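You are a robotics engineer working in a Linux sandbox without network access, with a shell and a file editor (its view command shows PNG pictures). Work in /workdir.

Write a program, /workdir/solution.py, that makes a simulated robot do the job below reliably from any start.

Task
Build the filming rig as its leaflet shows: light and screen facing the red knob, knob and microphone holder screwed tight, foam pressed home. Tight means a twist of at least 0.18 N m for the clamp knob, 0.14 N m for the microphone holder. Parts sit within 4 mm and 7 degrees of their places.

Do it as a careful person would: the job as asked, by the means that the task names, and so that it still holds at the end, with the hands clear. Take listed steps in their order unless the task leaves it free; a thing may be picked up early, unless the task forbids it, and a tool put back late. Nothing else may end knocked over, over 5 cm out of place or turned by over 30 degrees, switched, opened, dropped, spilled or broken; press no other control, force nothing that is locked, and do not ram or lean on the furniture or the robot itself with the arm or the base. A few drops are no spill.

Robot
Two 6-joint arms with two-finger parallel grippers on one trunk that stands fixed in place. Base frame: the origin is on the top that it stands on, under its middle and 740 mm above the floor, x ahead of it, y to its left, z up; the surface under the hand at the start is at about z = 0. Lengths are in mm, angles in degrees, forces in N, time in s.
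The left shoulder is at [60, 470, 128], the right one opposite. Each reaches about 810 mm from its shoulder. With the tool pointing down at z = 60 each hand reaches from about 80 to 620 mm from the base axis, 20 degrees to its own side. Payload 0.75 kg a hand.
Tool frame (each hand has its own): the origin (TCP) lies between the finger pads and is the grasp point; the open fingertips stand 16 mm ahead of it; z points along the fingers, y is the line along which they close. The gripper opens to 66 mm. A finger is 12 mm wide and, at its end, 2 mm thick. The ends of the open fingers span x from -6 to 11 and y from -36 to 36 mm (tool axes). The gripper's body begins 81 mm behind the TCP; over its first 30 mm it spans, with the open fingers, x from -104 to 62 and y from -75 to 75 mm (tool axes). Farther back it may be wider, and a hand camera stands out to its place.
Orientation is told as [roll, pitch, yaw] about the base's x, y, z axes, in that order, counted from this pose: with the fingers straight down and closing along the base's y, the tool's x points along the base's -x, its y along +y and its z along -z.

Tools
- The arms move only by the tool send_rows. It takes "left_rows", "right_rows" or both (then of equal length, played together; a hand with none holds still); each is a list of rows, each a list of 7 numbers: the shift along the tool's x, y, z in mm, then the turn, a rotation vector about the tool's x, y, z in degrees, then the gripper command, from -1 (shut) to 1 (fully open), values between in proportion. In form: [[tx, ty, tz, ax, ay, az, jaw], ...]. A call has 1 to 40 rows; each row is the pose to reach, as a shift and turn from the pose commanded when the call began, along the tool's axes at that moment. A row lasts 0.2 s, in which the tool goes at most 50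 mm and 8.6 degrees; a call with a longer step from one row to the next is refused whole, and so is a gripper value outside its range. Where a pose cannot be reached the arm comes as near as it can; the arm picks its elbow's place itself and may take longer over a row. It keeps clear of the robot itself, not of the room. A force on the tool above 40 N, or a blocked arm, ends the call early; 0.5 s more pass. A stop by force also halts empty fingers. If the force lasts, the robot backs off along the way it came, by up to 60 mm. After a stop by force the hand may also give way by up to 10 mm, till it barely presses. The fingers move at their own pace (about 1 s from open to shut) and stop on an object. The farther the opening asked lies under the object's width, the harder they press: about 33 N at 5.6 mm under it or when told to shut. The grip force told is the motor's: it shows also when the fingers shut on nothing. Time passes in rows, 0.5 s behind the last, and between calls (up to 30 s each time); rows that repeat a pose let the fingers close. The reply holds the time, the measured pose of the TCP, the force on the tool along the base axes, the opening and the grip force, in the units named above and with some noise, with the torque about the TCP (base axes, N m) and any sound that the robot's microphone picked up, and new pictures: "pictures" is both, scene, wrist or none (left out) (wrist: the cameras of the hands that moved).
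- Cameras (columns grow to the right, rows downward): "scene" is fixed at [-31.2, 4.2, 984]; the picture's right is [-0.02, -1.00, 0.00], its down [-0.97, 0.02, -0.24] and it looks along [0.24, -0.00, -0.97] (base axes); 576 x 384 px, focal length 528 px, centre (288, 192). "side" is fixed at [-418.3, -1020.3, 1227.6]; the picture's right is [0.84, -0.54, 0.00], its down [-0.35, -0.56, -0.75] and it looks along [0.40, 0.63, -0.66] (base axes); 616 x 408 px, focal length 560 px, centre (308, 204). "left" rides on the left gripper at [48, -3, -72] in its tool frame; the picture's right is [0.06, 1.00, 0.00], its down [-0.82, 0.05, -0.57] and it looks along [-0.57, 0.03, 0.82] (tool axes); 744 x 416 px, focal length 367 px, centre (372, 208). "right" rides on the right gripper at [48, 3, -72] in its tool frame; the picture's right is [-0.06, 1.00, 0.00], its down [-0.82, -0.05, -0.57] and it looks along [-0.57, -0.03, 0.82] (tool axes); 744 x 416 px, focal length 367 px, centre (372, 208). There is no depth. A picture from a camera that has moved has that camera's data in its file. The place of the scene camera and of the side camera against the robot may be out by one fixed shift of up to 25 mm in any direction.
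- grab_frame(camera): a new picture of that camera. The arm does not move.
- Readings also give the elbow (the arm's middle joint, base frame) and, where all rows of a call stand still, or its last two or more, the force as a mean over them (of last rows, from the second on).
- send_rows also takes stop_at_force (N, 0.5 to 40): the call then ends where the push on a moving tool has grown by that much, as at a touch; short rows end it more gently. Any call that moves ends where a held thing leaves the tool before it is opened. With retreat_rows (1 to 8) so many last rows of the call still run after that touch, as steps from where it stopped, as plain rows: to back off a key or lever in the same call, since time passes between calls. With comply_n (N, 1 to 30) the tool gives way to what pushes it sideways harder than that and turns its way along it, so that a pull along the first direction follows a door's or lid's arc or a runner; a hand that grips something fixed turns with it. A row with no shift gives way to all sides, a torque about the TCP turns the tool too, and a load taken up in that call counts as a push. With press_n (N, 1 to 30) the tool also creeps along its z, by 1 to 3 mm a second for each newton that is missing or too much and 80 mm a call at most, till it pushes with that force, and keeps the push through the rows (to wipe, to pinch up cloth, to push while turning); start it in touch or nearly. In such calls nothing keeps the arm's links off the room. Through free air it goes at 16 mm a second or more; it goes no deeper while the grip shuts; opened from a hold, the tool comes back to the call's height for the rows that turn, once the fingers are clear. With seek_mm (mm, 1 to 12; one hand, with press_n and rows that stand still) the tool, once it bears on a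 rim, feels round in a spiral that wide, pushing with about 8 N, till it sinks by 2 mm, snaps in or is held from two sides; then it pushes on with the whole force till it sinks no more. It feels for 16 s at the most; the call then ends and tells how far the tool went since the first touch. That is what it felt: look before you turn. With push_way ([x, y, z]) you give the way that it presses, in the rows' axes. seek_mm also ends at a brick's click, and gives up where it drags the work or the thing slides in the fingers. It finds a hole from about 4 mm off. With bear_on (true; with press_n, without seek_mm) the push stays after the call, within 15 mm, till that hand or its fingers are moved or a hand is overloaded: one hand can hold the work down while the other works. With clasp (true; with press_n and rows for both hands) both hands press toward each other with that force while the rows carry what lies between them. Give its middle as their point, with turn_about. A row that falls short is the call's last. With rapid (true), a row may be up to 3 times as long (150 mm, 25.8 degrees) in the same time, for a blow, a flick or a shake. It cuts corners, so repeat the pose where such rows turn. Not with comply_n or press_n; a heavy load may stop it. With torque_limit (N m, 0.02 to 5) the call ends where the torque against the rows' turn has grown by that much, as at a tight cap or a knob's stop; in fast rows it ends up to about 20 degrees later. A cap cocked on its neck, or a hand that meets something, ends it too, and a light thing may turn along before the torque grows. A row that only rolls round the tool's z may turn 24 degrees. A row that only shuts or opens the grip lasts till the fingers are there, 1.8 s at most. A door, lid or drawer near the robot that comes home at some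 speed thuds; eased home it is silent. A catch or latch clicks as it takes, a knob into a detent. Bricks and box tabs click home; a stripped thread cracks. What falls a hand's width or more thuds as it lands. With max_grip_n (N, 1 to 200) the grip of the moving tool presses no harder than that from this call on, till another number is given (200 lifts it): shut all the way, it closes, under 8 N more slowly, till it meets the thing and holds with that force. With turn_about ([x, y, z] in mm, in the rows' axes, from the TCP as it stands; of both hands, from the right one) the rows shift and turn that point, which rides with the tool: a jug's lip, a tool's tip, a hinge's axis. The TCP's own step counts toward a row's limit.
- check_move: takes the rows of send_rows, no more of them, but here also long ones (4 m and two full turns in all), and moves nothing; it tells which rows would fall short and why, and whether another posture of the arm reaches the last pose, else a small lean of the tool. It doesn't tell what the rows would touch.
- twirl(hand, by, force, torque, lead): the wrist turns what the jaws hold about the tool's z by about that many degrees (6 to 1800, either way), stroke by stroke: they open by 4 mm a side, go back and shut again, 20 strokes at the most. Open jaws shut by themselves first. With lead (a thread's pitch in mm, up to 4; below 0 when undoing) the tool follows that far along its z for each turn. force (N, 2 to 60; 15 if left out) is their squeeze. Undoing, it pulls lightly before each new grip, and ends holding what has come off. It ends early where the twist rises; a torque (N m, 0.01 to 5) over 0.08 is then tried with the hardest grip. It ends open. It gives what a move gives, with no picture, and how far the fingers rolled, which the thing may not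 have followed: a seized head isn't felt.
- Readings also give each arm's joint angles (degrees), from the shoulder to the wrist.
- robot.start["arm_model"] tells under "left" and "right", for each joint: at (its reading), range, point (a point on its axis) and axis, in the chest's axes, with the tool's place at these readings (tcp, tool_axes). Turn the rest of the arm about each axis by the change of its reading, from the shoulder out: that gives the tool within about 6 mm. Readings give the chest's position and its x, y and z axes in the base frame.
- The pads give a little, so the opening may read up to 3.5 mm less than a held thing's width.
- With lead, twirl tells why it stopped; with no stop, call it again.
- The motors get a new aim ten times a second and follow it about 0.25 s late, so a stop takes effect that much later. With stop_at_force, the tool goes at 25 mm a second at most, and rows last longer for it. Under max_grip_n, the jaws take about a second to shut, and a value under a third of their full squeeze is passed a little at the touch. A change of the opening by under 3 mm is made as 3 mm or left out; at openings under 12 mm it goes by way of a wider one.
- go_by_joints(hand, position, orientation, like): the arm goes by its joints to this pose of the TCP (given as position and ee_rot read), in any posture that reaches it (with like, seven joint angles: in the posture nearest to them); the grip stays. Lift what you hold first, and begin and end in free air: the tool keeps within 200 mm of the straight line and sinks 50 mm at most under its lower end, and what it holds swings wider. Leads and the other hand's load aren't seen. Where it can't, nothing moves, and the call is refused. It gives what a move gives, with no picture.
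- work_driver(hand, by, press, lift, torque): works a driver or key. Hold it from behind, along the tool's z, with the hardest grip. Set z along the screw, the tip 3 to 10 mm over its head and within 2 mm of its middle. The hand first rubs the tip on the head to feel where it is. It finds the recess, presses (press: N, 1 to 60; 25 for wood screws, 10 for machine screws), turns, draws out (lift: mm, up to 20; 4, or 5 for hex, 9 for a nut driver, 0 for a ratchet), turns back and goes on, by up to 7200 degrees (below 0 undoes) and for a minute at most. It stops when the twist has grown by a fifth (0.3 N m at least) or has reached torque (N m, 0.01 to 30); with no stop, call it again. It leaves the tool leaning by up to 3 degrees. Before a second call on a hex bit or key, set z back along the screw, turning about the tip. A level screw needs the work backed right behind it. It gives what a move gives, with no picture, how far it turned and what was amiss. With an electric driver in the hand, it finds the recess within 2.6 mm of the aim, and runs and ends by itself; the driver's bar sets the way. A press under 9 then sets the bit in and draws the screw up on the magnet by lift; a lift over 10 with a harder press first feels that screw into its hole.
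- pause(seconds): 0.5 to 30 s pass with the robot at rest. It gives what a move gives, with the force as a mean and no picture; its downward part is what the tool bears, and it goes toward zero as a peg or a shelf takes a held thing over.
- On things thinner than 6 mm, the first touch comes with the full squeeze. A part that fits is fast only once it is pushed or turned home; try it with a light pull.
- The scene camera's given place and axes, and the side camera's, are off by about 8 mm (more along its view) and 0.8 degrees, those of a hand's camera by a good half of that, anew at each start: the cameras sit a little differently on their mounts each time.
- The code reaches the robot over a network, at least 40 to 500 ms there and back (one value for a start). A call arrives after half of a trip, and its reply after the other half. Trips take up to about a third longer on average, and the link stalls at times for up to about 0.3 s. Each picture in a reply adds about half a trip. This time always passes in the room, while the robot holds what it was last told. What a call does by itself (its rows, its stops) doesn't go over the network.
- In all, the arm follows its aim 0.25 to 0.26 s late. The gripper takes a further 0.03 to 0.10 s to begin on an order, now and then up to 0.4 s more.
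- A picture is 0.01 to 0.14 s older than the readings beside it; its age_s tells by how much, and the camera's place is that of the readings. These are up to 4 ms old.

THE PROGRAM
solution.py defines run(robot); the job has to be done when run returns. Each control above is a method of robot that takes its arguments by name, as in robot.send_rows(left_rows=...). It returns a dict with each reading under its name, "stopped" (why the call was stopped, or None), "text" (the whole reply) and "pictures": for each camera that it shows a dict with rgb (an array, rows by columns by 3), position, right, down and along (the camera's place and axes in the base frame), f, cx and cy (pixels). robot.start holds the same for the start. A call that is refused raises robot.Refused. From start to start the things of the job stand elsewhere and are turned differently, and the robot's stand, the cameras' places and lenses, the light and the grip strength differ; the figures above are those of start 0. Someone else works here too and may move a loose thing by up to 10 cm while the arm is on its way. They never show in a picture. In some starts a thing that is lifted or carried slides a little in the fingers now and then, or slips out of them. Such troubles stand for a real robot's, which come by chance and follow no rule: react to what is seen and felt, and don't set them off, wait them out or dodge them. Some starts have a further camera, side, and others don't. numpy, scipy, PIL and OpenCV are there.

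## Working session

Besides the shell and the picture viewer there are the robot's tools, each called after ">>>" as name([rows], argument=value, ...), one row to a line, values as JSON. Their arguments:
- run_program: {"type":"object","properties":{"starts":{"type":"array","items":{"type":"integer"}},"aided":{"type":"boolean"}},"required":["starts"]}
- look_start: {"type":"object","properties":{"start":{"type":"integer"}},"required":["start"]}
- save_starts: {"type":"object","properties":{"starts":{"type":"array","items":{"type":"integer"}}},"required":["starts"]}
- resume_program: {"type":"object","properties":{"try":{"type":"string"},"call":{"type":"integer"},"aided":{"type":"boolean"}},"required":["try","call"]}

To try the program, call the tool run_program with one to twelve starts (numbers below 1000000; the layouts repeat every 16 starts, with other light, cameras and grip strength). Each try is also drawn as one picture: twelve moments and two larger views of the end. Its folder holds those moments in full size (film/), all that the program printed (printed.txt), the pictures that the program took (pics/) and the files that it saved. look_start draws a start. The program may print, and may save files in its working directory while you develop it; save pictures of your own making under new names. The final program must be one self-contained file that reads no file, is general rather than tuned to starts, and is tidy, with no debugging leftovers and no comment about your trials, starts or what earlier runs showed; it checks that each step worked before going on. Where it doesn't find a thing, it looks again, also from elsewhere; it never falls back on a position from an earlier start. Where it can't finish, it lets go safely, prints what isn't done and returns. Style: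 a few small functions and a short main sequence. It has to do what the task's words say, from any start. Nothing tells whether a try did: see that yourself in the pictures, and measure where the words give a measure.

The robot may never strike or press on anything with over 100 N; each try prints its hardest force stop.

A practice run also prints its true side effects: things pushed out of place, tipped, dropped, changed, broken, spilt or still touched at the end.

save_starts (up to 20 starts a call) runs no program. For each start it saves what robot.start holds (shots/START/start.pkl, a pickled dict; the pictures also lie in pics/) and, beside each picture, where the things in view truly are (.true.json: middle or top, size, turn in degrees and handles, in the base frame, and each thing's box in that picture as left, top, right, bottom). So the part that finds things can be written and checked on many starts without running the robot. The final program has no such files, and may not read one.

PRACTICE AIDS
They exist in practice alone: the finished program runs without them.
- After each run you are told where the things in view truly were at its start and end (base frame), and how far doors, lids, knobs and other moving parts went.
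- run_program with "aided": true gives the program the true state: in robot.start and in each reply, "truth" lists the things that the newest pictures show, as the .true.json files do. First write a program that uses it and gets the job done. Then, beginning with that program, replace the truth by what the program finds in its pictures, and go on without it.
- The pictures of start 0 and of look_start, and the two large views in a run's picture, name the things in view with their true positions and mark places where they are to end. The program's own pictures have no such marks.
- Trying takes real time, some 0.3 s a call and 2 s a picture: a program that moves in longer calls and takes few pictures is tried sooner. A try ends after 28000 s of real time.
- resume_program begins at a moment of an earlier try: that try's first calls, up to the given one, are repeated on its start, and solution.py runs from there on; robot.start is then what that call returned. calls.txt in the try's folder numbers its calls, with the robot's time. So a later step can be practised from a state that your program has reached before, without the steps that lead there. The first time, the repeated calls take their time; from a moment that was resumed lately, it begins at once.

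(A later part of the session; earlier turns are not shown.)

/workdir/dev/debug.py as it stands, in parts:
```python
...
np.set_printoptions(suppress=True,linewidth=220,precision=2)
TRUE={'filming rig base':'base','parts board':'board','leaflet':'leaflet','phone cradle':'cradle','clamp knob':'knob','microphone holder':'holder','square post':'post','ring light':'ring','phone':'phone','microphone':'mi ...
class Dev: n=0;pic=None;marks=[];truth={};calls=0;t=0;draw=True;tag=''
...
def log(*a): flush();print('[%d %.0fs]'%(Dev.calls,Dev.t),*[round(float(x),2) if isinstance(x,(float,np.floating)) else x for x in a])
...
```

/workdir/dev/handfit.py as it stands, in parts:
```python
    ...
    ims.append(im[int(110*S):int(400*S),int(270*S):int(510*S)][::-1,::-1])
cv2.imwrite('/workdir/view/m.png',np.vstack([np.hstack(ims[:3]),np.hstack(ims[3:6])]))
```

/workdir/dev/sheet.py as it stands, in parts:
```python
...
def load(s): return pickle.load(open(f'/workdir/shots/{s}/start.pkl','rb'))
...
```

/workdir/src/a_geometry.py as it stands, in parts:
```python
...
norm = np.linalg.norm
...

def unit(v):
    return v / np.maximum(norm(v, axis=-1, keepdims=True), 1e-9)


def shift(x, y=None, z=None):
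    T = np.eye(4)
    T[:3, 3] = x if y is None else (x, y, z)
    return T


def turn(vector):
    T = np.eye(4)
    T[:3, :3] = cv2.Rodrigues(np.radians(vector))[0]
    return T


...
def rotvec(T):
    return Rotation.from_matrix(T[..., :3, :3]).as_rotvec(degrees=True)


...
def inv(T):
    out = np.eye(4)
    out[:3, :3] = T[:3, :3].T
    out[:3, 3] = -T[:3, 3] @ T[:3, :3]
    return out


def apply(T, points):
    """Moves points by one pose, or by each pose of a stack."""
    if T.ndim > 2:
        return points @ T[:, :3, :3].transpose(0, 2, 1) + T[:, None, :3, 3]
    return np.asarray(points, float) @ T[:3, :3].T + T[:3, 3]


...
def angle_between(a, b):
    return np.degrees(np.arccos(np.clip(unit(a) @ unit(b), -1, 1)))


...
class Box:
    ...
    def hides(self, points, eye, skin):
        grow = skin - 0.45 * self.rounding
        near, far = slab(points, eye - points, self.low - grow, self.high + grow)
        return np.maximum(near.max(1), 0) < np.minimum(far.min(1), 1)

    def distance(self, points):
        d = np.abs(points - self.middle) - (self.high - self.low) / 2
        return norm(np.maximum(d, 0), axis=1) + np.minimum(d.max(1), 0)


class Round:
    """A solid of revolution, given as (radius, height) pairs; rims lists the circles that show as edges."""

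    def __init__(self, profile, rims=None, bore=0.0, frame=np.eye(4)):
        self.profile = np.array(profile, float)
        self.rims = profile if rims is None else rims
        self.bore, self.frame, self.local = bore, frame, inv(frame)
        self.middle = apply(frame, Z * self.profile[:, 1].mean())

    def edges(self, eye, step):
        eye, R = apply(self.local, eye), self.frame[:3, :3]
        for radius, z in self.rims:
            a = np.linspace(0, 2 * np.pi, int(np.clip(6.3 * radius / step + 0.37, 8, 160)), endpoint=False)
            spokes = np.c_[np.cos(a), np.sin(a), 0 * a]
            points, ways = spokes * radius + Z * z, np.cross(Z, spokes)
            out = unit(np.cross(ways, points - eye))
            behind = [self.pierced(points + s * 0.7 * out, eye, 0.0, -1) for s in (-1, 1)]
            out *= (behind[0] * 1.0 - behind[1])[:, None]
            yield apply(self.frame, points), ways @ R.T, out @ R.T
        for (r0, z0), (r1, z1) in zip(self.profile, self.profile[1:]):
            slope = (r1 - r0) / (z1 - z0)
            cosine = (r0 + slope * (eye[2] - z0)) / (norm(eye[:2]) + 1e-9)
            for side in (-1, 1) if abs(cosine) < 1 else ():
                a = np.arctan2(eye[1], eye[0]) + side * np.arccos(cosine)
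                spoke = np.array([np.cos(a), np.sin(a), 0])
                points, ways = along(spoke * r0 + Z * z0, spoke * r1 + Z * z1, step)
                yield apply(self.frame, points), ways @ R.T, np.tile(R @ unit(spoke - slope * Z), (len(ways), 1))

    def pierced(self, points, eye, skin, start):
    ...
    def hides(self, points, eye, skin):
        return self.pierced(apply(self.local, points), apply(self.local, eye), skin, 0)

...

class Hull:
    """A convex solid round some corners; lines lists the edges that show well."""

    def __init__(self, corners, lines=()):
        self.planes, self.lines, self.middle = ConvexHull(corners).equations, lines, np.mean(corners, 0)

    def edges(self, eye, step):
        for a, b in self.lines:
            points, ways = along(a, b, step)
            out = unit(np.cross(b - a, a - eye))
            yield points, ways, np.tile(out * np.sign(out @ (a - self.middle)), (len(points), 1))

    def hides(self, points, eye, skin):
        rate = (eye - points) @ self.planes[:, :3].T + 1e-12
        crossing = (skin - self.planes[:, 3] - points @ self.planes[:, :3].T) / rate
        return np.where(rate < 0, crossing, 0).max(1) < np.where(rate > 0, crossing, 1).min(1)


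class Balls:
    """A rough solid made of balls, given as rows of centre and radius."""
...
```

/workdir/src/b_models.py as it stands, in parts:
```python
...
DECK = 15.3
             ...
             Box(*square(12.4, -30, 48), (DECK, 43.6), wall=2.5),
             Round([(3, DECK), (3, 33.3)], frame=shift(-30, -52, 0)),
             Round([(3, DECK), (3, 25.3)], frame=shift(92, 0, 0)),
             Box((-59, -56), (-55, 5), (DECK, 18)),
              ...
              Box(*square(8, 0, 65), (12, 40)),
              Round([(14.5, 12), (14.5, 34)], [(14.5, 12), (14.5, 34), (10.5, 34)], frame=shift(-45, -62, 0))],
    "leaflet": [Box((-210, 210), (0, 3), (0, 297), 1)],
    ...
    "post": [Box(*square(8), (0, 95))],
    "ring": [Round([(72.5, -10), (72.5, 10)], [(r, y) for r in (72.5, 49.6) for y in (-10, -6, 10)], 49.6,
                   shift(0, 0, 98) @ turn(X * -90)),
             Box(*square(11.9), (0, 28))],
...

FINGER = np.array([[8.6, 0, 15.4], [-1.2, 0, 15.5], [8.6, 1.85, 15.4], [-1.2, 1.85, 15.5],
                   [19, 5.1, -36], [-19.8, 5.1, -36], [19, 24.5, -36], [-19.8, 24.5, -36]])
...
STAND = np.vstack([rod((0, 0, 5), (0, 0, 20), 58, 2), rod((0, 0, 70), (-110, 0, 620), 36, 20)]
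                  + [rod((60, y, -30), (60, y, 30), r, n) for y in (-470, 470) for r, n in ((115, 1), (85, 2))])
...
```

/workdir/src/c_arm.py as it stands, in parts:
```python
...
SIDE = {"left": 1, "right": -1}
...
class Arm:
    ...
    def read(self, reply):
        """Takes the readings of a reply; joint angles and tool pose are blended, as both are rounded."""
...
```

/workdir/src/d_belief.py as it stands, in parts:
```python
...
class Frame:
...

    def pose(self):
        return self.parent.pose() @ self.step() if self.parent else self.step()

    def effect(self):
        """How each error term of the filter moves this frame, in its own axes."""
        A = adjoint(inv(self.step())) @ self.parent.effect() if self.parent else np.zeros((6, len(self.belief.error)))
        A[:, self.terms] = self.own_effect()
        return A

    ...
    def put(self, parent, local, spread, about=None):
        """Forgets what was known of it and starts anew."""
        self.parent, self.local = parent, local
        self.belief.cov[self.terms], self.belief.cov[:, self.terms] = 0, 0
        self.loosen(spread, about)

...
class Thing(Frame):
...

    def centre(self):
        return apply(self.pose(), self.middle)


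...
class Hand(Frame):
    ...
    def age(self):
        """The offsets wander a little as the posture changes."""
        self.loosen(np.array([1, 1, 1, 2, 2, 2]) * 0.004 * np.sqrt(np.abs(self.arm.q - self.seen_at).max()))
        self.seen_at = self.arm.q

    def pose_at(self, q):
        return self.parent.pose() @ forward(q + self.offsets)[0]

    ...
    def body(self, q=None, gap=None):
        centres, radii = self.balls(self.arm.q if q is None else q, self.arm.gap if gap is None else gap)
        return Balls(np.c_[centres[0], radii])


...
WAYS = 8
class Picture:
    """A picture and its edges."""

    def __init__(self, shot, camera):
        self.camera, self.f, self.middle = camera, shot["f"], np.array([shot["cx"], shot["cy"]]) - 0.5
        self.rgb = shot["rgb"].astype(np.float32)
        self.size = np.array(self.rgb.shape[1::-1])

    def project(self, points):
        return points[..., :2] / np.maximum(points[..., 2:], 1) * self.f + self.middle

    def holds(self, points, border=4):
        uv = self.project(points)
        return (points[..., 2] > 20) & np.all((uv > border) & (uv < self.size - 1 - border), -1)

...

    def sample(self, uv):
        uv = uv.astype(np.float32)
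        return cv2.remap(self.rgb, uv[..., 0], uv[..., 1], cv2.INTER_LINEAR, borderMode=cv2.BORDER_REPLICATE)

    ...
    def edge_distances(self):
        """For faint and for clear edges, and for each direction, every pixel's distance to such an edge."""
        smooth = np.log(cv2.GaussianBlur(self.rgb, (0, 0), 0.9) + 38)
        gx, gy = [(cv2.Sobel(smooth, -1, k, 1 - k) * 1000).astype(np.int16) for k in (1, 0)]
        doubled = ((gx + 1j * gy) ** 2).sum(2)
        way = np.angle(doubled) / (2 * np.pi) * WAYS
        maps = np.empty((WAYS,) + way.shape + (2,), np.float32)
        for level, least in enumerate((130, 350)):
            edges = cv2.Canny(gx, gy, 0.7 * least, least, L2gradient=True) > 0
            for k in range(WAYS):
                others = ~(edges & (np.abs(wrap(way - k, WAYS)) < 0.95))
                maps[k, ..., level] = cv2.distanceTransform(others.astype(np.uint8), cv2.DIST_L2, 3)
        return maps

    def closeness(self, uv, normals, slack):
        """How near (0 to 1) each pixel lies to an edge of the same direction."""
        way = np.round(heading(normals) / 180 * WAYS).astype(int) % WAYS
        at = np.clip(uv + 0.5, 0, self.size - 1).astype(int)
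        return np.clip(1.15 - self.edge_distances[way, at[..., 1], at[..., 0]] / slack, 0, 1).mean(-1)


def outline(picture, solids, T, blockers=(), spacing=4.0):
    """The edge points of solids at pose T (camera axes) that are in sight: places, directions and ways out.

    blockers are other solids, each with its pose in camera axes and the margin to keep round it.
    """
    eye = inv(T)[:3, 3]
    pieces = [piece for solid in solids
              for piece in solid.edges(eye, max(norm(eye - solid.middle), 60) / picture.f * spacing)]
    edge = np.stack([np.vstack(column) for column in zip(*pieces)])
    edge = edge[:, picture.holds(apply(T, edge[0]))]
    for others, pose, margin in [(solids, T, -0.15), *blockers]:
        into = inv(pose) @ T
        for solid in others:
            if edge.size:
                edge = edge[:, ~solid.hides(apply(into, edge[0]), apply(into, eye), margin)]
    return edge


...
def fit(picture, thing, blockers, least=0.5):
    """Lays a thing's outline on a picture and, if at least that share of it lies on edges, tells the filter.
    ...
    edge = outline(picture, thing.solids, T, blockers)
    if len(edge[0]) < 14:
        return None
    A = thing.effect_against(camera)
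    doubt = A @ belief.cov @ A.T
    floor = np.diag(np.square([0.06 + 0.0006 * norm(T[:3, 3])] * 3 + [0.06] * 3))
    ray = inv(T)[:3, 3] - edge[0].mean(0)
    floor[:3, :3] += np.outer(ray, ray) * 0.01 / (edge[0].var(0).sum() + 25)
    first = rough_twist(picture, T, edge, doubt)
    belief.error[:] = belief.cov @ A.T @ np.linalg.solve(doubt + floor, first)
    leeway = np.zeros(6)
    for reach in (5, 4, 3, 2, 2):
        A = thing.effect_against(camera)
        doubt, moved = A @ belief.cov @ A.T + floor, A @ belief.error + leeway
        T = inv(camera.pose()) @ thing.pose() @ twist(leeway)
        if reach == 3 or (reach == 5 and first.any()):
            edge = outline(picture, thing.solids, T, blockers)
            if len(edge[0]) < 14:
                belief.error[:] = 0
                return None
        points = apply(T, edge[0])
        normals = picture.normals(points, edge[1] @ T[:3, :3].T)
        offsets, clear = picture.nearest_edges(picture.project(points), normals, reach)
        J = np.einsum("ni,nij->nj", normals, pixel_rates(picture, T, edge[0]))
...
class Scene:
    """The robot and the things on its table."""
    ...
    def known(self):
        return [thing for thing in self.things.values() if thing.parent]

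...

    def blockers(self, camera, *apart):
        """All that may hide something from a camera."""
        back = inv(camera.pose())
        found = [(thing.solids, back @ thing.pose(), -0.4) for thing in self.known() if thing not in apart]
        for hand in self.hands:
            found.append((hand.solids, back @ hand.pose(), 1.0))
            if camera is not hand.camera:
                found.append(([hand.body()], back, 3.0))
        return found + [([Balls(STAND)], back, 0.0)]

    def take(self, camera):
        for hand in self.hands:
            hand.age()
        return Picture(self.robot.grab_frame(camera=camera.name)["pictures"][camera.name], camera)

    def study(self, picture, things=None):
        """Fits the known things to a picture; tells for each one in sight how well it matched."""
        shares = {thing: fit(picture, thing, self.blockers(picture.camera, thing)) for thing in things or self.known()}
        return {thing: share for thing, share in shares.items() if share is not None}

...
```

```bash
cd /workdir && cat > dev/off.py <<'EOF'
# offline helpers: rebuild survey pictures with calibrated cameras
import glob
exec(''.join(open(f).read() for f in sorted(glob.glob('/workdir/src/[a-f]_*.py'))+['/workdir/dev/debug.py']))
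SURVEYS=sorted(glob.glob('/workdir/runs/00[89]_start*'),key=lambda f:int(f.split('start')[1]))
def survey(path):
    D=pickle.load(open(path+'/tape.pkl','rb'))
    class R: start=D['start']
    sc=Scene(R);shots=[o['pictures'][kw['camera']] for k,kw,o in D['tape'] if k=='grab_frame'][1:]
    nf=len(sc.cameras);n=(len(shots)-nf-4)//2;shots=shots[:nf]+shots[nf+2:nf+2+n]+shots[nf+4+n:]
    def views():
        for shot,v in zip(shots,D['views']):
            for h,q,g in zip(sc.hands,v['qs'],v['gs']): h.arm.q,h.arm.gap=q,g
            cam=[c for c in sc.cameras+[h.camera for h in sc.hands] if c.name==v['name']][0]
            p=Picture(shot,cam)
            if cam.parent is sc.table: cam.local=v['C']
            else:
                fit(p,cam.parent,[]);Dev.pic=None;Dev.marks=[];m=cam.parent.parent;m.local=v['C']@inv(cam.pose())@m.local
            yield p
    return sc,D,views()
EOF
cat > dev/col.py <<'EOF'
exec(open('/workdir/dev/off.py').read())
from collections import defaultdict
S=defaultdict(list);TB=[]
PR=dict(base=[[60,50,15],[-90,0,15],[40,-40,15]],board=[[-70,-30,12],[0,-60,12],[70,40,12]],leaflet=[[0,0,150],[100,0,280],[-190,0,20]],cradle=[[0,20,5],[0,60,20]],knob=[[0,0,15]],foam=[[0,0,20]],holder=[[0,0,10],[0,0,30],[0,0,52]],microphone=[[0,0,10],[0,0,76]],post=[[0,0,70]],phone=[[0,0,69]])
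for f in SURVEYS:
    sc,D,V=survey(f)
    for n,t in sc.things.items(): t.put(sc.table,D['poses'][n],np.zeros(6))
    for p in V:
        B=inv(p.camera.pose())
        def vis(P,*ap):
            ok=p.holds(apply(B,P))
            for so,T,m in sc.blockers(p.camera,*ap):
                for s in so: ok&=~s.hides(apply(inv(T)@B,P),inv(T)[:3,3],m+1)
            return p.project(apply(B,P[ok]))
        G=np.array([[x,y,0] for x in range(60,440,20) for y in range(-440,440,20)],float)
        tb=np.median(p.sample(vis(G)[None])[0],0);TB.append(np.r_[np.log(tb[[0,2]]/tb[1]),tb[1]])
        for n,P in PR.items():
            t=sc.things[n]
            for i,pt in enumerate(P):
                uv=vis(apply(t.pose(),[pt]),t)
                if len(uv):
                    c=np.log((p.sample(uv[None]+np.array([[[0,0]],[[1,0]],[[0,1]],[[-1,0]],[[0,-1]]]))[:,0].mean(0)/tb)+0.04)
                    S[n+(str(i) if n=='microphone' else '')].append([c[0]-c[1],c[2]-c[1],c.mean()])
print('table',np.percentile(TB,[0,5,50,95,100],axis=0).T)
for n,v in S.items(): print('%-12s'%n,len(v),*np.percentile(v,[2,10,50,90,98],axis=0).T)
EOF
python dev/col.py; grep -h pic runs/009*/printed.txt | tr ' ' '\n' | grep -c '!'; grep -h -B0 pic runs/009*/printed.txt | grep -o '[a-z]* 0\.[0-5][0-9]/[0-9!]*' | sort | tr '\n' ' '; grep -h pic runs/009*/printed.txt | grep -o '[a-z]* [0-9./]*![0-9]*' | sort | tr '\n' ' '
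```

```text
1
hold 0.29/34 hold 0.36/18 hold 0.54/30 hold 0.56/36 leaf 1.00/147!20 Traceback (most recent call last):
  File "/workdir/dev/col.py", line 6, in <module>
    sc,D,V=survey(f)
           ~~~~~~^^^
  File "<string>", line 6, in survey
FileNotFoundError: [Errno 2] No such file or directory: '/workdir/runs/009_start1/tape.pkl'
```

```bash
cd /workdir && tail -3 runs/009_start1/printed.txt | cut -c1-300; tail -3 runs/009_start1/calls.txt | cut -c1-200; ls runs/009_start1; free -m; df -h . | tail -1; mv runs/009_start1 runs/x009_start1; python dev/col.py
```

```text
[35 86s] [ 29.4   -4.38  79.89  21.56  96.99 -70.64] 24.01 [110.33]
  pic 17 right righ 0.99/221 base 0.92/265 boar 0.89/176 leaf 1.00/47 post 1.00/44 phon 0.85/60 micr 0.96/59
[37 94s] [ 34.58 -34.45 102.65  -0.63 108.69  40.06] 12.31 [104.06]
37 94.6 s grab_frame
38 100.1 s send_rows
39 100.1 s grab_frame
calls.txt
dbg
film
film.png
pics
printed.txt
solution.py
v001.jpg
v002.jpg
v003.jpg
v004.jpg
v005.jpg
v006.jpg
v007.jpg
v008.jpg
v009.jpg
v010.jpg
v011.jpg
v012.jpg
v013.jpg
v014.jpg
v015.jpg
v016.jpg
v017.jpg
               total        used        free      shared  buff/cache   available
Mem:            3984         359        3294          13         552        3625
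Swap:              0           0           0
/dev/vda        252G  3.3G   78G   4% /
table [[  0.07   0.11   0.14   0.18   0.24]
 [ -0.31  -0.27  -0.22  -0.18  -0.16]
 [120.03 128.16 148.33 175.98 185.81]]
base         369 [-0.16 -0.15 -0.13 -0.12 -0.11] [0.19 0.2  0.22 0.24 0.26] [-0.49 -0.43 -0.3  -0.21 -0.12]
board        217 [0.1  0.12 0.19 0.22 0.24] [-0.19 -0.17 -0.09  0.    0.04] [-0.7  -0.64 -0.49 -0.28 -0.19]
leaflet      160 [-0.15 -0.14 -0.12 -0.07 -0.06] [0.07 0.1  0.13 0.17 0.18] [-0.5  -0.45 -0.33  0.05  0.12]
cradle       180 [-0.12 -0.11 -0.09 -0.02  0.01] [-0.03  0.04  0.14  0.17  0.18] [-0.56 -0.4   0.21  0.39  0.45]
knob         87 [0.49 0.56 0.82 0.92 0.97] [-0.09 -0.05  0.09  0.15  0.17] [-1.44 -1.13 -0.64 -0.4  -0.3 ]
foam         79 [-0.59 -0.57 -0.54 -0.51 -0.48] [0.62 0.66 0.7  0.73 0.74] [-0.75 -0.69 -0.51 -0.37 -0.34]
holder       267 [-0.18 -0.14 -0.1  -0.04  0.01] [-0.01  0.04  0.18  0.24  0.28] [-0.69 -0.59 -0.07  0.49  0.61]
microphone0  102 [-0.08 -0.07  0.02  0.06  0.09] [-0.15 -0.09 -0.    0.1   0.16] [-1.9  -1.71 -1.54 -0.49 -0.02]
microphone1  103 [-0.2  -0.13 -0.11 -0.06  0.  ] [-0.01  0.12  0.18  0.21  0.28] [-0.35 -0.27 -0.03  0.34  0.47]
post         99 [-0.14 -0.1   0.02  0.15  0.2 ] [-0.13 -0.08  0.    0.18  0.21] [-0.76 -0.66 -0.31  0.43  0.55]
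phone        80 [0.16 0.21 0.25 0.27 0.28] [0.25 0.27 0.29 0.31 0.32] [-0.06  0.    0.1   0.22  0.27]
```

```bash
cd /workdir && python - <<'EOF'
def sub(f,*pairs):
    s=open(f).read()
    for a,b in zip(pairs[::2],pairs[1::2]):
        assert a in s,a
        s=s.replace(a,b)
    open(f,'w').write(s)
open('/workdir/dev/sub.py','w').write('''def sub(f,*pairs):
    import glob
    f=glob.glob('/workdir/src/'+f+'_*.py')[0] if len(f)==1 else '/workdir/'+f
    s=open(f).read()
    for a,b in zip(pairs[::2],pairs[1::2]):
        assert s.count(a)==1,(s.count(a),a)
        s=s.replace(a,b)
    open(f,'w').write(s)
def redo(f,head,new):
    """replace the def/class starting with head up to the next one of the same indent"""
    import glob,re
    f=glob.glob('/workdir/src/'+f+'_*.py')[0] if len(f)==1 else '/workdir/'+f
    L=open(f).read().split('\\n');I=[i for i,l in enumerate(L) if l.lstrip().startswith(head)];assert len(I)==1,(head,I)
    i=I[0];ind=len(L[i])-len(L[i].lstrip());j=i+1
    while j<len(L) and (not L[j].strip() or len(L[j])-len(L[j].lstrip())>ind or L[j].strip() in('}',']',')')): j+=1
    while not L[j-1].strip(): j-=1
    L[i:j]=new.strip('\\n').split('\\n') if new else []
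    open(f,'w').write('\\n'.join(L))
''')
sub('/workdir/src/a_geometry.py',
'''    def __init__(self, profile, rims=None, bore=0.0, frame=np.eye(4)):
        self.profile = np.array(profile, float)
        self.rims = profile if rims is None else rims
        self.bore, self.frame, self.local = bore, frame, inv(frame)
        self.middle = apply(frame, Z * self.profile[:, 1].mean())
''','''    def __init__(self, profile, rims=None, bore=0.0):
        self.profile, self.bore = np.array(profile, float), bore
        self.rims = profile if rims is None else rims
        self.middle = Z * self.profile[:, 1].mean()
''',
"        eye, R = apply(self.local, eye), self.frame[:3, :3]\n","",
"yield apply(self.frame, points), ways @ R.T, out @ R.T","yield points, ways, out",
"yield apply(self.frame, points), ways @ R.T, np.tile(R @ unit(spoke - slope * Z), (len(ways), 1))","yield points, ways, np.tile(unit(spoke - slope * Z), (len(ways), 1))",
"self.pierced(apply(self.local, points), apply(self.local, eye), skin, 0)","self.pierced(points, eye, skin, 0)",
'''    def distance(self, points):
        p = apply(self.local, points)
        z0, z1 = self.profile[[0, -1], 1]
        d = np.c_[norm(p[:, :2], axis=1) - self.profile[:, 0].max(), np.abs(p[:, 2] - (z0 + z1) / 2) - (z1 - z0) / 2]
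''','''    def distance(self, points):
        (z0, z1), r = self.profile[[0, -1], 1], norm(points[:, :2], axis=1)
        outside = r - np.interp(points[:, 2], self.profile[:, 1], self.profile[:, 0])
        d = np.c_[np.maximum(outside, self.bore - r), np.abs(points[:, 2] - (z0 + z1) / 2) - (z1 - z0) / 2]
''',
'class Hull:','''class Placed:
    """A solid moved to a pose."""

    def __init__(self, solid, T):
        self.solid, self.T, self.back, self.middle = solid, T, inv(T), apply(T, solid.middle)

    def edges(self, eye, step):
        for points, ways, out in self.solid.edges(apply(self.back, eye), step):
            yield apply(self.T, points), ways @ self.back[:3, :3], out @ self.back[:3, :3]

    def hides(self, points, eye, skin):
        return self.solid.hides(apply(self.back, points), apply(self.back, eye), skin)

    def distance(self, points):
        return self.solid.distance(apply(self.back, points))


class Hull:''')
sub('/workdir/src/b_models.py',
"Round([(3, DECK), (3, 33.3)], frame=shift(-30, -52, 0))","Placed(Round([(3, DECK), (3, 33.3)]), shift(-30, -52, 0))",
"Round([(3, DECK), (3, 25.3)], frame=shift(92, 0, 0))","Placed(Round([(3, DECK), (3, 25.3)]), shift(92, 0, 0))",
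"Round([(14.5, 12), (14.5, 34)], [(14.5, 12), (14.5, 34), (10.5, 34)], frame=shift(-45, -62, 0))","Placed(Round([(14.5, 12), (14.5, 34)], [(14.5, 12), (14.5, 34), (10.5, 34)]), shift(-45, -62, 0))",
'''Round([(72.5, -10), (72.5, 10)], [(r, y) for r in (72.5, 49.6) for y in (-10, -6, 10)], 49.6,
                   shift''','''Placed(Round([(72.5, -10), (72.5, 10)], [(r, y) for r in (72.5, 49.6) for y in (-10, -6, 10)], 49.6),
                    shift''',
"FINGER = np","""STORED = {"post": shift(50, -65, 12), "ring": shift(0, 65, 18), "phone": shift(0, 0, 12)}

# The ways a thing may rest, usual ones first: its tilt as a rotation vector, and the turn after which it looks alike.
RESTS = {
    "base": [(0 * X, 360)],
    "board": [(0 * X, 360)],
    "leaflet": [(-27 * X, 360)],
    "cradle": [(0 * X, 360), (-90 * X, 360), (90 * Y, 360), (-90 * Y, 360), (159 * X, 360)],
    "knob": [(0 * X, 1), (180 * Y, 1), (72.6 * Y, 360), (90 * Y, 360)],
    "holder": [(86 * Y, 360), (0 * X, 1), (180 * Y, 1)],
    "post": [(90 * Y, 180), (0 * X, 90)],
    "ring": [(90 * X, 360), (-90 * X, 360), (0 * X, 360)],
    "phone": [(90 * X, 180)],
    "microphone": [(0 * X, 1), (83.3 * Y, 360)],
    "foam": [(0 * X, 1), (90 * Y, 360)],
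}

# Colours against the table's, as ranges of log(red / green), log(blue / green) and log(brightness).
METAL, BLACK = ((-0.25, -0.04), (0.06, 0.35), (-0.9, 1)), ((-0.4, 0.3), (-0.4, 0.45), (-4, -0.9))
COLOURS = {
    "base": [((-0.22, -0.07), (0.15, 0.32), (-1, -0.03))],
    "board": [((0.08, 0.32), (-0.27, 0.06), (-1.2, -0.1))],
    "leaflet": [((-0.2, -0.04), (0.05, 0.21), (-0.7, 0.4))],
    "cradle": [((-0.18, -0.02), (0.05, 0.25), (-0.15, 1))],
    "knob": [((0.4, 2), (-0.3, 0.3), (-2, 0.3))],
    "holder": [METAL],
    "post": [METAL],
    "ring": [METAL, BLACK],
    "phone": [((0.14, 0.4), (0.15, 0.4), (-0.8, 0.5)), METAL, BLACK],
    "microphone": [METAL, BLACK],
    "foam": [((-1.2, -0.3), (0.4, 1.2), (-2, 0.3))],
}

FINGER = np""")
sub('/workdir/src/d_belief.py',
"maps = np.empty((WAYS,) + way.shape + (2,), np.float32)","maps = np.empty((WAYS,) + way.shape + (2,), np.uint8)",
"maps[k, ..., level] = cv2.distanceTransform(others.astype(np.uint8), cv2.DIST_L2, 3)","maps[k, ..., level] = np.minimum(cv2.distanceTransform(others.astype(np.uint8), cv2.DIST_L2, 3) + 0.4, 255)",
'''    def sample(self, uv):''','''    def pixels(self, uv):
        at = np.clip(uv + 0.5, 0, self.size - 1).astype(int)
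        return at[..., 1], at[..., 0]

    def sample(self, uv):''',
'''        at = np.clip(uv + 0.5, 0, self.size - 1).astype(int)
        return np.clip(1.15 - self.edge_distances[way, at[..., 1], at[..., 0]] / slack, 0, 1).mean(-1)''',
'''        return np.clip(1.15 - self.edge_distances[(way, *self.pixels(uv))] / np.float32(slack), 0, 1).mean(-1)''',
'''def outline(picture, solids, T, blockers=(), spacing=4.0):
    """The edge points of solids at pose T (camera axes) that are in sight: places, directions and ways out.

    blockers are other solids, each with its pose in camera axes and the margin to keep round it.
    """
''','''def in_sight(picture, points, blockers):
    """Which points (camera axes) show. Each blocker is: solids, their pose, a margin and a radius round that pose."""
    seen, rays = picture.holds(points), unit(points)
    for solids, pose, margin, radius in blockers:
        near = pose[:3, 3] @ pose[:3, 3] - (rays @ pose[:3, 3]) ** 2 < radius ** 2
        back = inv(pose)
        for solid in solids:
            open_to = near & seen
            if open_to.any():
                seen[open_to] = ~solid.hides(apply(back, points[open_to]), back[:3, 3], margin)
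    return seen


def outline(picture, solids, T, blockers, spacing=4.0):
    """The edge points of solids at pose T (camera axes) that are in sight: places, directions and ways out."""
''',
'''    edge = edge[:, picture.holds(apply(T, edge[0]))]
    for others, pose, margin in [(solids, T, -0.15), *blockers]:
        into = inv(pose) @ T
        for solid in others:
            if edge.size:
                edge = edge[:, ~solid.hides(apply(into, edge[0]), apply(into, eye), margin)]
    return edge
''','''    return edge[:, in_sight(picture, apply(T, edge[0]), [(solids, T, -0.15, np.inf), *blockers])]
''',
'''    def blockers(self, camera, *apart):
        """All that may hide something from a camera."""
        back = inv(camera.pose())
        found = [(thing.solids, back @ thing.pose(), -0.4) for thing in self.known() if thing not in apart]
        for hand in self.hands:
            found.append((hand.solids, back @ hand.pose(), 1.0))
            if camera is not hand.camera:
                found.append(([hand.body()], back, 3.0))
        return found + [([Balls(STAND)], back, 0.0)]

    def take(self, camera):
        for hand in self.hands:
            hand.age()
        return Picture(self.robot.grab_frame(camera=camera.name)["pictures"][camera.name], camera)
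''','''    def blockers(self, picture, *apart):
        """All that may hide something in a picture."""
        back = inv(picture.pose())
        return picture.robot + [(thing.solids, back @ thing.pose(), -0.4, thing.radius + norm(thing.middle))
                                for thing in self.known() if thing not in apart]

    def take(self, camera):
        back = inv(camera.pose())
        robot = [([Balls(STAND)], back, 0.0, np.inf)]
        for hand in self.hands:
            hand.age()
            robot.append((hand.solids, back @ hand.pose(), 1.0, 110))
            if camera is not hand.camera:
                robot.append(([hand.body()], back, 3.0, np.inf))
        return Picture(self.robot.grab_frame(camera=camera.name)["pictures"][camera.name], camera, robot)
''',
"self.blockers(picture.camera, thing)","self.blockers(picture, thing)",
'''    """A picture and its edges."""

    def __init__(self, shot, camera):
''','''    """A picture and its edges; robot lists the parts of the robot that may hide something in it."""

    def __init__(self, shot, camera, robot):
        self.robot, self.q = robot, camera.parent.arm.q if camera.name in SIDE else None
''',
'''    def project(self, points):''','''    def pose(self):
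        """Where the camera was, by all that is known now."""
        return self.camera.pose() if self.q is None else self.camera.parent.pose_at(self.q) @ self.camera.local

    def project(self, points):''',
'''    def centre(self):''','''    def family(self):
        """Itself and all that rides on it."""
        return [self] + [kin for frame in self.belief.frames if frame.parent is self for kin in frame.family()]

    def centre(self):''')
EOF
cat > src/e_find.py <<'EOF'
# ---------------------------------------------------------------- finding things anywhere on the table

CELL = 6
CELLS = np.stack(np.meshgrid(np.arange(-40, 740, CELL), np.arange(-620, 620, CELL), [0.0], indexing="ij"), -1)[:, :, 0]


def ground(scene, points, apart=()):
    """The height of what lies under points: the table, the base or the board."""
    height = np.zeros(points.shape[:-1])
    for thing in scene.things["base"], scene.things["board"]:
        if thing.parent and thing not in apart:
            plate = thing.solids[0]
            height[np.all(np.abs(apply(inv(thing.pose()), points)[..., :2]) < plate.high[:2], -1)] = plate.high[2]
    return height


def resting(thing, tilt):
    """The pose of a thing that rests with this tilt, its middle over the origin."""
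    T = turn(tilt)
    return shift(*-apply(T, thing.middle)[:2], -apply(T, thing.skin)[:, 2].min()) @ T


class Clue:
    """What one picture tells about where a thing is."""

    def __init__(self, scene, picture, thing):
        self.picture, self.back = picture, inv(picture.pose())
        self.blockers = scene.blockers(picture, *thing.family())
        bare = apply(self.back, CELLS[16:80:4, 30:-30:4].reshape(-1, 3))
        bare = bare[in_sight(picture, bare, self.blockers)]
        wood = picture.rgb[picture.pixels(picture.project(bare))] if len(bare) > 20 else picture.rgb.reshape(-1, 3)
        warmth = wood[:, 0] / (wood[:, 2] + 20)
        wood = np.median(wood[warmth >= np.percentile(warmth, 30)], 0)
        c = np.log(cv2.GaussianBlur(picture.rgb, (0, 0), 0.8) / wood + 0.04)
        self.tint = np.dstack([c[..., 0] - c[..., 1], c[..., 2] - c[..., 1], c.mean(2)])
        self.alike = self.coloured(thing.name)

    def coloured(self, name):
        return np.any([cv2.inRange(self.tint, *np.transpose(box).astype(float)) for box in COLOURS[name]], 0)

    def shows(self, points):
        return in_sight(self.picture, apply(self.back, points), self.blockers)

    def matches(self, points):
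        points = apply(self.back, points)
        return self.alike[self.picture.pixels(self.picture.project(points))] & self.picture.holds(points)

    def rate(self, solids, T, moves, slack):
        """How well edges and colours suit solids at pose T after each of the moves, and how much that counts."""
        picture, scale = self.picture, self.picture.f / norm(apply(self.back, T[:3, 3]))
        edge = outline(picture, solids, self.back @ T, self.blockers, 5)
        if len(edge[0]) < 8:
            return np.zeros(len(moves)), 0.0
        points, ways, out = edge[:, ::len(edge[0]) // 120 + 1] @ T[:3, :3].T
        points = points + T[:3, 3] + moves[:, None]
        normals = picture.normals(apply(self.back, points[len(moves) // 2]), ways @ self.back[:3, :3].T)
        edges = picture.closeness(picture.project(apply(self.back, points)), normals, 2.5 + slack * scale).mean(1)
        rim = out.any(1)
        step = out[rim] * (2.5 / scale + slack)
        colour = self.matches(points[:, rim] - step) * (1 - 0.7 * self.matches(points[:, rim] + step))
        return edges * (0.3 + 0.7 * np.sqrt(colour.sum(1) / (rim.sum() + 1))), np.sqrt(len(edge[0]))


def likely_spots(scene, thing, clues, rest):
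    """The places where a blob of the thing's colour and size shows in most pictures, the best first."""
    size = np.ptp(apply(rest, thing.skin), axis=0)
    floor = CELLS + ground(scene, CELLS, [thing])[..., None] * Z * (thing.radius < 120)
    cells = floor + Z * np.median(apply(rest, thing.skin)[:, 2])
    matches = np.array([clue.matches(cells) for clue in clues])
    open_to = matches.sum(0) >= min(2, 1 + len(clues) // 8)
    for other in set(scene.known()) - set(thing.family()):
        for solid in other.solids:
            open_to[open_to] = solid.distance(apply(inv(other.pose()), cells[open_to])) > 1
    shown = np.array([clue.shows(cells[open_to]) for clue in clues])
    share = np.zeros(open_to.shape)
    share[open_to] = ((matches[:, open_to] & shown).sum(0) / (shown.sum(0) + 0.3)) ** 2
    blur = np.sqrt(size[0] * size[1]) / 3.5 / CELL
    blob = cv2.GaussianBlur(share, (0, 0), blur) - cv2.GaussianBlur(share, (0, 0), 2.5 * blur)
    peaks = (blob == cv2.dilate(blob, np.ones((2 * int(1.5 * blur) + 3,) * 2))) & (blob > max(0.3 * blob.max(), 0.02))
    return floor[peaks][np.argsort(-blob[peaks])[:4]]


def search(scene, thing, pictures, rests):
    """The resting pose of a thing that suits the pictures best, and its rating (0 to 1)."""
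    clues, back = [Clue(scene, picture, thing) for picture in pictures], inv(thing.pose())
    solids = [Placed(solid, back @ kin.pose()) for kin in thing.family() for solid in kin.solids]
    grid = np.array(list(itertools.product(range(-5, 6), range(-5, 6), [0]))) / 5

    def rated(views, rest, spot, yaw, span):
        ratings, counts = zip(*[clue.rate(solids, shift(spot) @ turn(Z * yaw) @ rest, grid * span, span / 5)
                                for clue in views])
        rating = np.array(counts) @ ratings / (sum(counts) + 2)
        return rating.max(), spot + grid[rating.argmax()] * span, yaw

    best = 0.0, np.eye(4)
    for tilt, period in rests:
        rest = resting(thing, tilt)
        for spot in likely_spots(scene, thing, clues, rest):
            probes = apply(shift(spot) @ rest, thing.skin[::4])
            views = sorted(clues, key=lambda c: -c.shows(probes).mean() * c.picture.f / norm(apply(c.back, spot)))[:5]
            span, step = 0.4 * thing.radius + 8, 15
            tries = [rated(views[:3], rest, spot, yaw, span) for yaw in range(0, period, step)]
            for keep in (3, 2, 2):
                span, step = max(span / 3, 3), step / 2.5
                tries = [max((rated(views, rest, at, yaw + k * step, span) for k in ((-1, 0, 1) if period > 1 else [0])),
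                             key=first) for _, at, yaw in sorted(tries, key=first)[-keep:]]
            rating, at, yaw = max(tries, key=first)
            log("    spot", thing.name, tilt, at, yaw, rating)  # DEV
            best = max(best, (rating, shift(at) @ turn(Z * yaw) @ rest), key=first)
    return best


EOF
python - <<'EOF'
import sys;sys.path.insert(0,'/workdir/dev')
from sub import *
sub('a','def unit(v):','''def first(row):
    return row[0]


def unit(v):''')
sub('d','first = rough_twist','rough = rough_twist','doubt + floor, first)','doubt + floor, rough)','first.any()','rough.any()')
sub('dev/off.py','''            p=Picture(shot,cam)
''','''            R.grab_frame=lambda camera: dict(pictures={camera:shot})
            p=sc.take(cam)
''',"            yield p","            p=sc.take(cam);p.pose=lambda C=v['C']:C\n            yield p")
EOF
cat > dev/tfind.py <<'EOF'
import sys
exec(open('/workdir/dev/off.py').read())
Dev.draw=False
L=[]
def log(*a): L.append(a)
def report(sc,D,n,pics,rests):
    th=sc.things[n];L.clear();t=time.process_time();r,T=search(sc,th,pics,rests);G=D['poses'][n]
    e=norm(apply(T,th.middle)-apply(G,th.middle));a=angle_between(T[:3,2],G[:3,2]) if n in('knob','foam','holder','microphone') else norm(rotvec(inv(T)@G))
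    other=max([l[-1] for l in L if norm(l[3][:2]-apply(G,th.middle)[:2])>15]+[0])
    print('%s %.2f/%.2f e%.0f,%.0f%s (%.0fs)'%(n[:4],r,other,e,a,' BAD' if a>12 or e>(8 if len(pics)>1 else 45) else '',time.process_time()-t),end=' | ',flush=True)
    return T
for f in SURVEYS[int(sys.argv[1])::2]:
    sc,D,V=survey(f);P=list(V);print(f[-7:],end=' ')
    for n,T in STORED.items(): sc.things[n].put(sc.things['board'],T,np.zeros(6))
    sc.things['board'].local=shift(0,0,-3000)
    for p in P[:len(sc.cameras)]:
        for n in('base','board'): report(sc,D,n,[p],RESTS[n])
    print();print(end='    ')
    for n in('base','board','leaflet','foam','knob','cradle','microphone','holder'):
        sc.things[n].put(sc.table,report(sc,D,n,P,RESTS[n][:2 if n in('microphone','holder') else 1]),np.zeros(6))
    print()
EOF
export OMP_NUM_THREADS=1 OPENBLAS_NUM_THREADS=1; python dev/tfind.py 0 > /tmp/a.txt 2>&1 & python dev/tfind.py 1 > /tmp/b.txt 2>&1; wait; cat /tmp/a.txt /tmp/b.txt
```

```text
_start0 base 0.61/0.00 e0,0 (0s) | boar 0.56/0.00 e1,0 (1s) | base 0.50/0.22 e1,1 (1s) | boar 0.48/0.00 e2,1 (0s) | 
    base 0.63/0.00 e1,0 (2s) | boar 0.54/0.00 e1,0 (3s) | leaf 0.79/0.42 e4,3 (2s) | foam 0.76/0.00 e1,0 (0s) | knob 0.75/0.00 e1,0 (0s) | crad 0.58/0.29 e1,1 (3s) | micr 0.29/0.29 e310,83 BAD (4s) | hold 0.30/0.30 e172,8 BAD (3s) | 
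_start3 base 0.58/0.00 e2,0 (0s) | boar 0.48/0.00 e2,2 (0s) | base 0.61/0.00 e1,0 (0s) | boar 0.52/0.00 e0,1 (0s) | 
    base 0.64/0.00 e1,0 (2s) | boar 0.53/0.00 e0,0 (3s) | leaf 0.67/0.45 e4,4 (3s) | foam 0.82/0.00 e1,0 (0s) | knob 0.73/0.00 e1,0 (0s) | crad 0.70/0.23 e1,0 (3s) | micr 0.32/0.32 e427,0 BAD (4s) | hold 0.30/0.30 e328,64 BAD (3s) | 
_start7 base 0.54/0.00 e2,1 (0s) | boar 0.48/0.00 e1,0 (0s) | base 0.53/0.12 e0,0 (1s) | boar 0.51/0.00 e1,0 (0s) | 
    base 0.66/0.00 e1,0 (2s) | boar 0.52/0.00 e0,0 (3s) | leaf 0.73/0.60 e5,4 (3s) | foam 0.82/0.00 e0,0 (0s) | knob 0.71/0.00 e1,0 (0s) | crad 0.65/0.24 e0,0 (3s) | micr 0.37/0.37 e353,0 BAD (4s) | hold 0.30/0.30 e247,13 BAD (3s) | 
_start9 base 0.61/0.00 e0,1 (0s) | boar 0.49/0.00 e1,0 (0s) | base 0.54/0.24 e4,1 (1s) | boar 0.48/0.00 e3,1 (1s) | 
    base 0.67/0.00 e1,0 (2s) | boar 0.51/0.00 e1,0 (2s) | leaf 0.75/0.46 e3,2 (2s) | foam 0.84/0.00 e1,0 (0s) | knob 0.72/0.00 e0,0 (0s) | crad 0.67/0.27 e0,0 (3s) | micr 0.70/0.32 e0,0 (4s) | hold 0.28/0.28 e497,1 BAD (3s) | 
start12 base 0.56/0.00 e1,0 (0s) | boar 0.49/0.00 e1,0 (0s) | base 0.59/0.22 e2,1 (1s) | boar 0.49/0.00 e1,1 (0s) | 
    base 0.67/0.00 e0,0 (2s) | boar 0.54/0.00 e0,0 (3s) | leaf 0.76/0.29 e6,3 (2s) | foam 0.84/0.00 e0,0 (0s) | knob 0.76/0.00 e0,0 (0s) | crad 0.68/0.23 e1,0 (3s) | micr 0.30/0.30 e734,0 BAD (4s) | hold 0.27/0.27 e113,18 BAD (2s) | 
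start14 base 0.60/0.00 e1,0 (0s) | boar 0.54/0.00 e1,0 (1s) | base 0.52/0.00 e1,0 (0s) | boar 0.52/0.00 e2,2 (0s) | 
    base 0.69/0.00 e1,0 (2s) | boar 0.54/0.00 e1,0 (3s) | leaf 0.73/0.00 e7,5 (1s) | foam 0.82/0.00 e1,0 (0s) | knob 0.80/0.00 e1,0 (1s) | crad 0.60/0.00 e1,1 (1s) | micr 0.66/0.41 e3,90 BAD (4s) | hold 0.35/0.35 e173,69 BAD (3s) | 
_start2 base 0.60/0.00 e1,0 (0s) | boar 0.53/0.00 e0,0 (0s) | base 0.63/0.00 e1,1 (0s) | boar 0.50/0.00 e2,0 (1s) | 
    base 0.66/0.00 e1,0 (2s) | boar 0.56/0.00 e1,0 (3s) | leaf 0.72/0.34 e4,4 (2s) | foam 0.87/0.00 e0,0 (0s) | knob 0.83/0.00 e0,0 (0s) | crad 0.64/0.23 e1,0 (3s) | micr 0.34/0.34 e432,0 BAD (3s) | hold 0.31/0.31 e273,139 BAD (3s) | 
_start6 base 0.61/0.00 e0,1 (0s) | boar 0.56/0.00 e1,0 (1s) | base 0.50/0.00 e4,1 (0s) | boar 0.51/0.00 e2,0 (0s) | 
    base 0.69/0.00 e0,0 (2s) | boar 0.52/0.00 e2,0 (3s) | leaf 0.72/0.42 e3,4 (2s) | foam 0.78/0.00 e0,0 (0s) | knob 0.74/0.00 e0,0 (0s) | crad 0.61/0.26 e0,1 (3s) | micr 0.29/0.29 e312,83 BAD (4s) | hold 0.49/0.30 e1,1 (3s) | 
_start8 base 0.60/0.00 e0,0 (0s) | boar 0.53/0.00 e1,0 (1s) | base 0.59/0.28 e2,1 (1s) | boar 0.40/0.00 e1,1 (0s) | 
    base 0.65/0.00 e1,0 (2s) | boar 0.52/0.00 e1,0 (3s) | leaf 0.73/0.00 e5,3 (1s) | foam 0.84/0.00 e1,0 (0s) | knob 0.69/0.00 e0,0 (0s) | crad 0.60/0.31 e1,1 (3s) | micr 0.31/0.31 e380,83 BAD (4s) | hold 0.53/0.42 e1,2 (3s) | 
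start10 base 0.63/0.00 e1,1 (0s) | boar 0.55/0.00 e1,0 (1s) | base 0.53/0.00 e4,2 (0s) | boar 0.47/0.00 e1,1 (0s) | 
    base 0.71/0.00 e0,0 (2s) | boar 0.55/0.00 e1,0 (3s) | leaf 0.74/0.46 e5,3 (2s) | foam 0.83/0.00 e1,0 (0s) | knob 0.76/0.00 e0,0 (0s) | crad 0.67/0.23 e0,0 (3s) | micr 0.37/0.37 e680,83 BAD (4s) | hold 0.38/0.38 e131,134 BAD (3s) | 
start13 base 0.63/0.00 e0,0 (0s) | boar 0.52/0.00 e1,0 (0s) | base 0.64/0.23 e1,0 (1s) | boar 0.49/0.00 e1,0 (0s) | 
    base 0.64/0.00 e1,0 (2s) | boar 0.51/0.00 e1,0 (3s) | leaf 0.77/0.42 e5,3 (2s) | foam 0.77/0.00 e1,0 (0s) | knob 0.82/0.00 e1,0 (0s) | crad 0.58/0.23 e1,0 (3s) | micr 0.29/0.29 e413,83 BAD (5s) | hold 0.51/0.34 e1,1 (3s) | 
start15 base 0.66/0.00 e0,0 (0s) | boar 0.51/0.00 e1,0 (1s) | base 0.62/0.00 e1,0 (0s) | boar 0.48/0.00 e1,1 (1s) | 
    base 0.63/0.00 e1,1 (2s) | boar 0.52/0.00 e1,0 (3s) | leaf 0.72/0.53 e4,4 (2s) | foam 0.85/0.00 e1,0 (0s) | knob 0.76/0.00 e1,0 (0s) | crad 0.64/0.25 e2,1 (3s) | micr 0.37/0.37 e381,0 BAD (4s) | hold 0.33/0.33 e126,97 BAD (3s) | 
```

```bash
cd /workdir && python - <<'EOF'
import sys;sys.path.insert(0,'/workdir/dev')
from sub import *
sub('e','''    for other in set(scene.known())''','''    open_to[open_to] = Balls(STAND).distance(cells[open_to]) > 8
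    if scene.things["leaflet"].parent and thing.name != "leaflet":
        behind = apply(inv(scene.things["leaflet"].pose()), cells)
        open_to &= (behind[..., 1] < 0) | (np.abs(behind[..., 0]) > 215) & (behind[..., 1] < 150)
    for other in set(scene.known())''',
"- cv2.GaussianBlur(share, (0, 0), 2.5 * blur)","- 2 * cv2.GaussianBlur(share, (0, 0), 3 * blur)",
"(shown.sum(0) + 0.3)) ** 2","(shown.sum(0) + 0.12 * len(clues))) ** 2",
"max(0.3 * blob.max(), 0.02)","max(0.15 * blob.max(), 0.01)","[:4]]","[:6]]",
'''            best = max(best, (rating, shift(at) @ turn(Z * yaw) @ rest), key=first)
''','''            best = max(best, (rating, shift(at) @ turn(Z * yaw) @ rest), key=first)
            if rating > 0.55:
                break
''')
redo('d','def family(self)','')
sub('d','''    def effect(self):''','''    def family(self):
        """Itself and all that rides on it."""
        return [self] + [kin for frame in self.belief.frames if frame.parent is self for kin in frame.family()]

    def effect(self):''',"[thing for thing in self.things.values() if thing.parent]","[frame for frame in self.table.family() if isinstance(frame, Thing)]")
sub('dev/tfind.py',"for p in P[:len(sc.cameras)]:","for p in P[:1]:","    print();print(end='    ')\n","")
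import pickle,glob,numpy as np
for f in sorted(glob.glob('/workdir/runs/009*/tape.pkl'))[:6]:
    T=pickle.load(open(f,'rb'))['poses']['leaflet'];print(np.degrees(np.arccos(T[2,2])).round(1),T[2,3].round(1),end='; ')
EOF
export OMP_NUM_THREADS=1 OPENBLAS_NUM_THREADS=1; python dev/tfind.py 0 > /tmp/a.txt 2>&1 & python dev/tfind.py 1 > /tmp/b.txt 2>&1; wait; cat /tmp/a.txt /tmp/b.txt | cut -d'|' -f9-; cat /tmp/a.txt /tmp/b.txt | grep -c BAD
```

```text
30.3 6.1; 30.1 6.1; 30.0 5.5; 30.9 6.9; 30.5 7.1; 30.7 6.7;  micr 0.70/0.33 e1,0 (5s) | hold 0.50/0.50 e437,154 BAD (3s) | 
 micr 0.69/0.41 e0,0 (5s) | hold 0.50/0.44 e1,0 (4s) | 
 micr 0.72/0.39 e0,0 (5s) | hold 0.45/0.45 e0,2 (4s) | 
 micr 0.70/0.38 e0,0 (5s) | hold 0.53/0.53 e241,98 BAD (4s) | 
 micr 0.76/0.40 e1,0 (5s) | hold 0.43/0.43 e242,88 BAD (3s) | 
 micr 0.66/0.36 e3,90 BAD (3s) | hold 0.49/0.46 e1,1 (3s) | 
 micr 0.71/0.41 e1,0 (5s) | hold 0.53/0.41 e0,1 (3s) | 
 micr 0.71/0.39 e1,0 (5s) | hold 0.49/0.45 e1,1 (3s) | 
 micr 0.75/0.38 e0,0 (5s) | hold 0.53/0.45 e1,2 (4s) | 
 micr 0.68/0.44 e0,0 (5s) | hold 0.46/0.42 e9,3 BAD (4s) | 
 micr 0.68/0.38 e0,0 (5s) | hold 0.51/0.43 e1,1 (3s) | 
 micr 0.64/0.42 e1,0 (5s) | hold 0.45/0.44 e2,5 (3s) | 
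5
```

```bash
cd /workdir && cat > dev/t2.py <<'EOF'
exec(open('/workdir/dev/off.py').read())
Dev.draw=False;rows=[]
for f in [s for s in SURVEYS if s.split('start')[1] in('0','9','10','12')]:
    sc,D,V=survey(f);P=list(V);th=sc.things['holder']
    for n,t in sc.things.items(): t.put(sc.table,D['poses'][n],np.zeros(6))
    print(f,th.centre());search(sc,th,P,RESTS['holder'][:1])
    ims=[]
    for p in P:
        B=inv(p.pose());c=apply(B,th.centre())
        if not in_sight(p,c[None],sc.blockers(p,th))[0] or len(ims)>5: continue
        uv=p.project(c);S=300/(110*p.f/c[2]);M=np.array([[S,0,150-S*uv[0]],[0,S,150-S*uv[1]]]);im=cv2.warpAffine(p.rgb[...,::-1].astype(np.uint8),M,(300,300),flags=cv2.INTER_CUBIC)
        for a in p.project(apply(B@th.pose(),outline(p,th.solids,B@th.pose(),[])[0])): cv2.circle(im,tuple((M@[*a,1]).astype(int)),1,(0,0,255),-1)
        ims.append(im)
    rows.append(np.hstack(ims+[ims[0]*0]*(6-len(ims))))
cv2.imwrite('view/m.png',np.vstack(rows))
EOF
python dev/t2.py
```

```text
/workdir/runs/008_start0 [ 146.28 -243.94   13.74]
[0 0s]     spot holder [ 0. 86.  0.] [  61.66 -121.17    0.  ] 59.04 0.31
[0 0s]     spot holder [ 0. 86.  0.] [ 146.82 -243.96    0.  ] 66.96 0.45
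[0 0s]     spot holder [ 0. 86.  0.] [ 442.62 -265.34    0.  ] 275.04 0.39
[0 0s]     spot holder [ 0. 86.  0.] [437.43  82.77   0.  ] 272.4 0.5
/workdir/runs/009_start9 [ 307.44 -427.6    14.11]
[0 0s]     spot holder [ 0. 86.  0.] [ 172.79 -137.05    0.  ] 292.56 0.26
[0 0s]     spot holder [ 0. 86.  0.] [ 308.18 -426.98    0.  ] -1.44 0.46
[0 0s]     spot holder [ 0. 86.  0.] [ 535.06 -288.19    0.  ] 257.64 0.27
[0 0s]     spot holder [ 0. 86.  0.] [ 519.25 -117.54    0.  ] 71.64 0.0
[0 0s]     spot holder [ 0. 86.  0.] [ 520.02 -212.6     0.  ] 90.0 0.32
[0 0s]     spot holder [ 0. 86.  0.] [-54.44 192.78   0.  ] 87.6 0.21
/workdir/runs/009_start10 [ 358.3  -470.09   12.71]
[0 0s]     spot holder [ 0. 86.  0.] [ 275.63 -374.17    0.  ] 22.44 0.31
[0 0s]     spot holder [ 0. 86.  0.] [ 366.21 -473.56    0.  ] 244.56 0.46
[0 0s]     spot holder [ 0. 86.  0.] [ 553.05 -112.97    0.  ] 94.56 0.19
[0 0s]     spot holder [ 0. 86.  0.] [547.24  -5.8    0.  ] 282.36 0.43
[0 0s]     spot holder [ 0. 86.  0.] [ 550.44 -224.83    0.  ] 284.04 0.38
[0 0s]     spot holder [ 0. 86.  0.] [-54.44  79.8    0.  ] 92.4 0.22
/workdir/runs/009_start12 [ 386.25 -227.83   14.03]
[0 0s]     spot holder [ 0. 86.  0.] [ 273.55 -217.23    0.  ] 160.44 0.29
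[0 0s]     spot holder [ 0. 86.  0.] [ 386.77 -227.8     0.  ] 180.96 0.42
[0 0s]     spot holder [ 0. 86.  0.] [469.84  40.78   0.  ] 277.44 0.56
```

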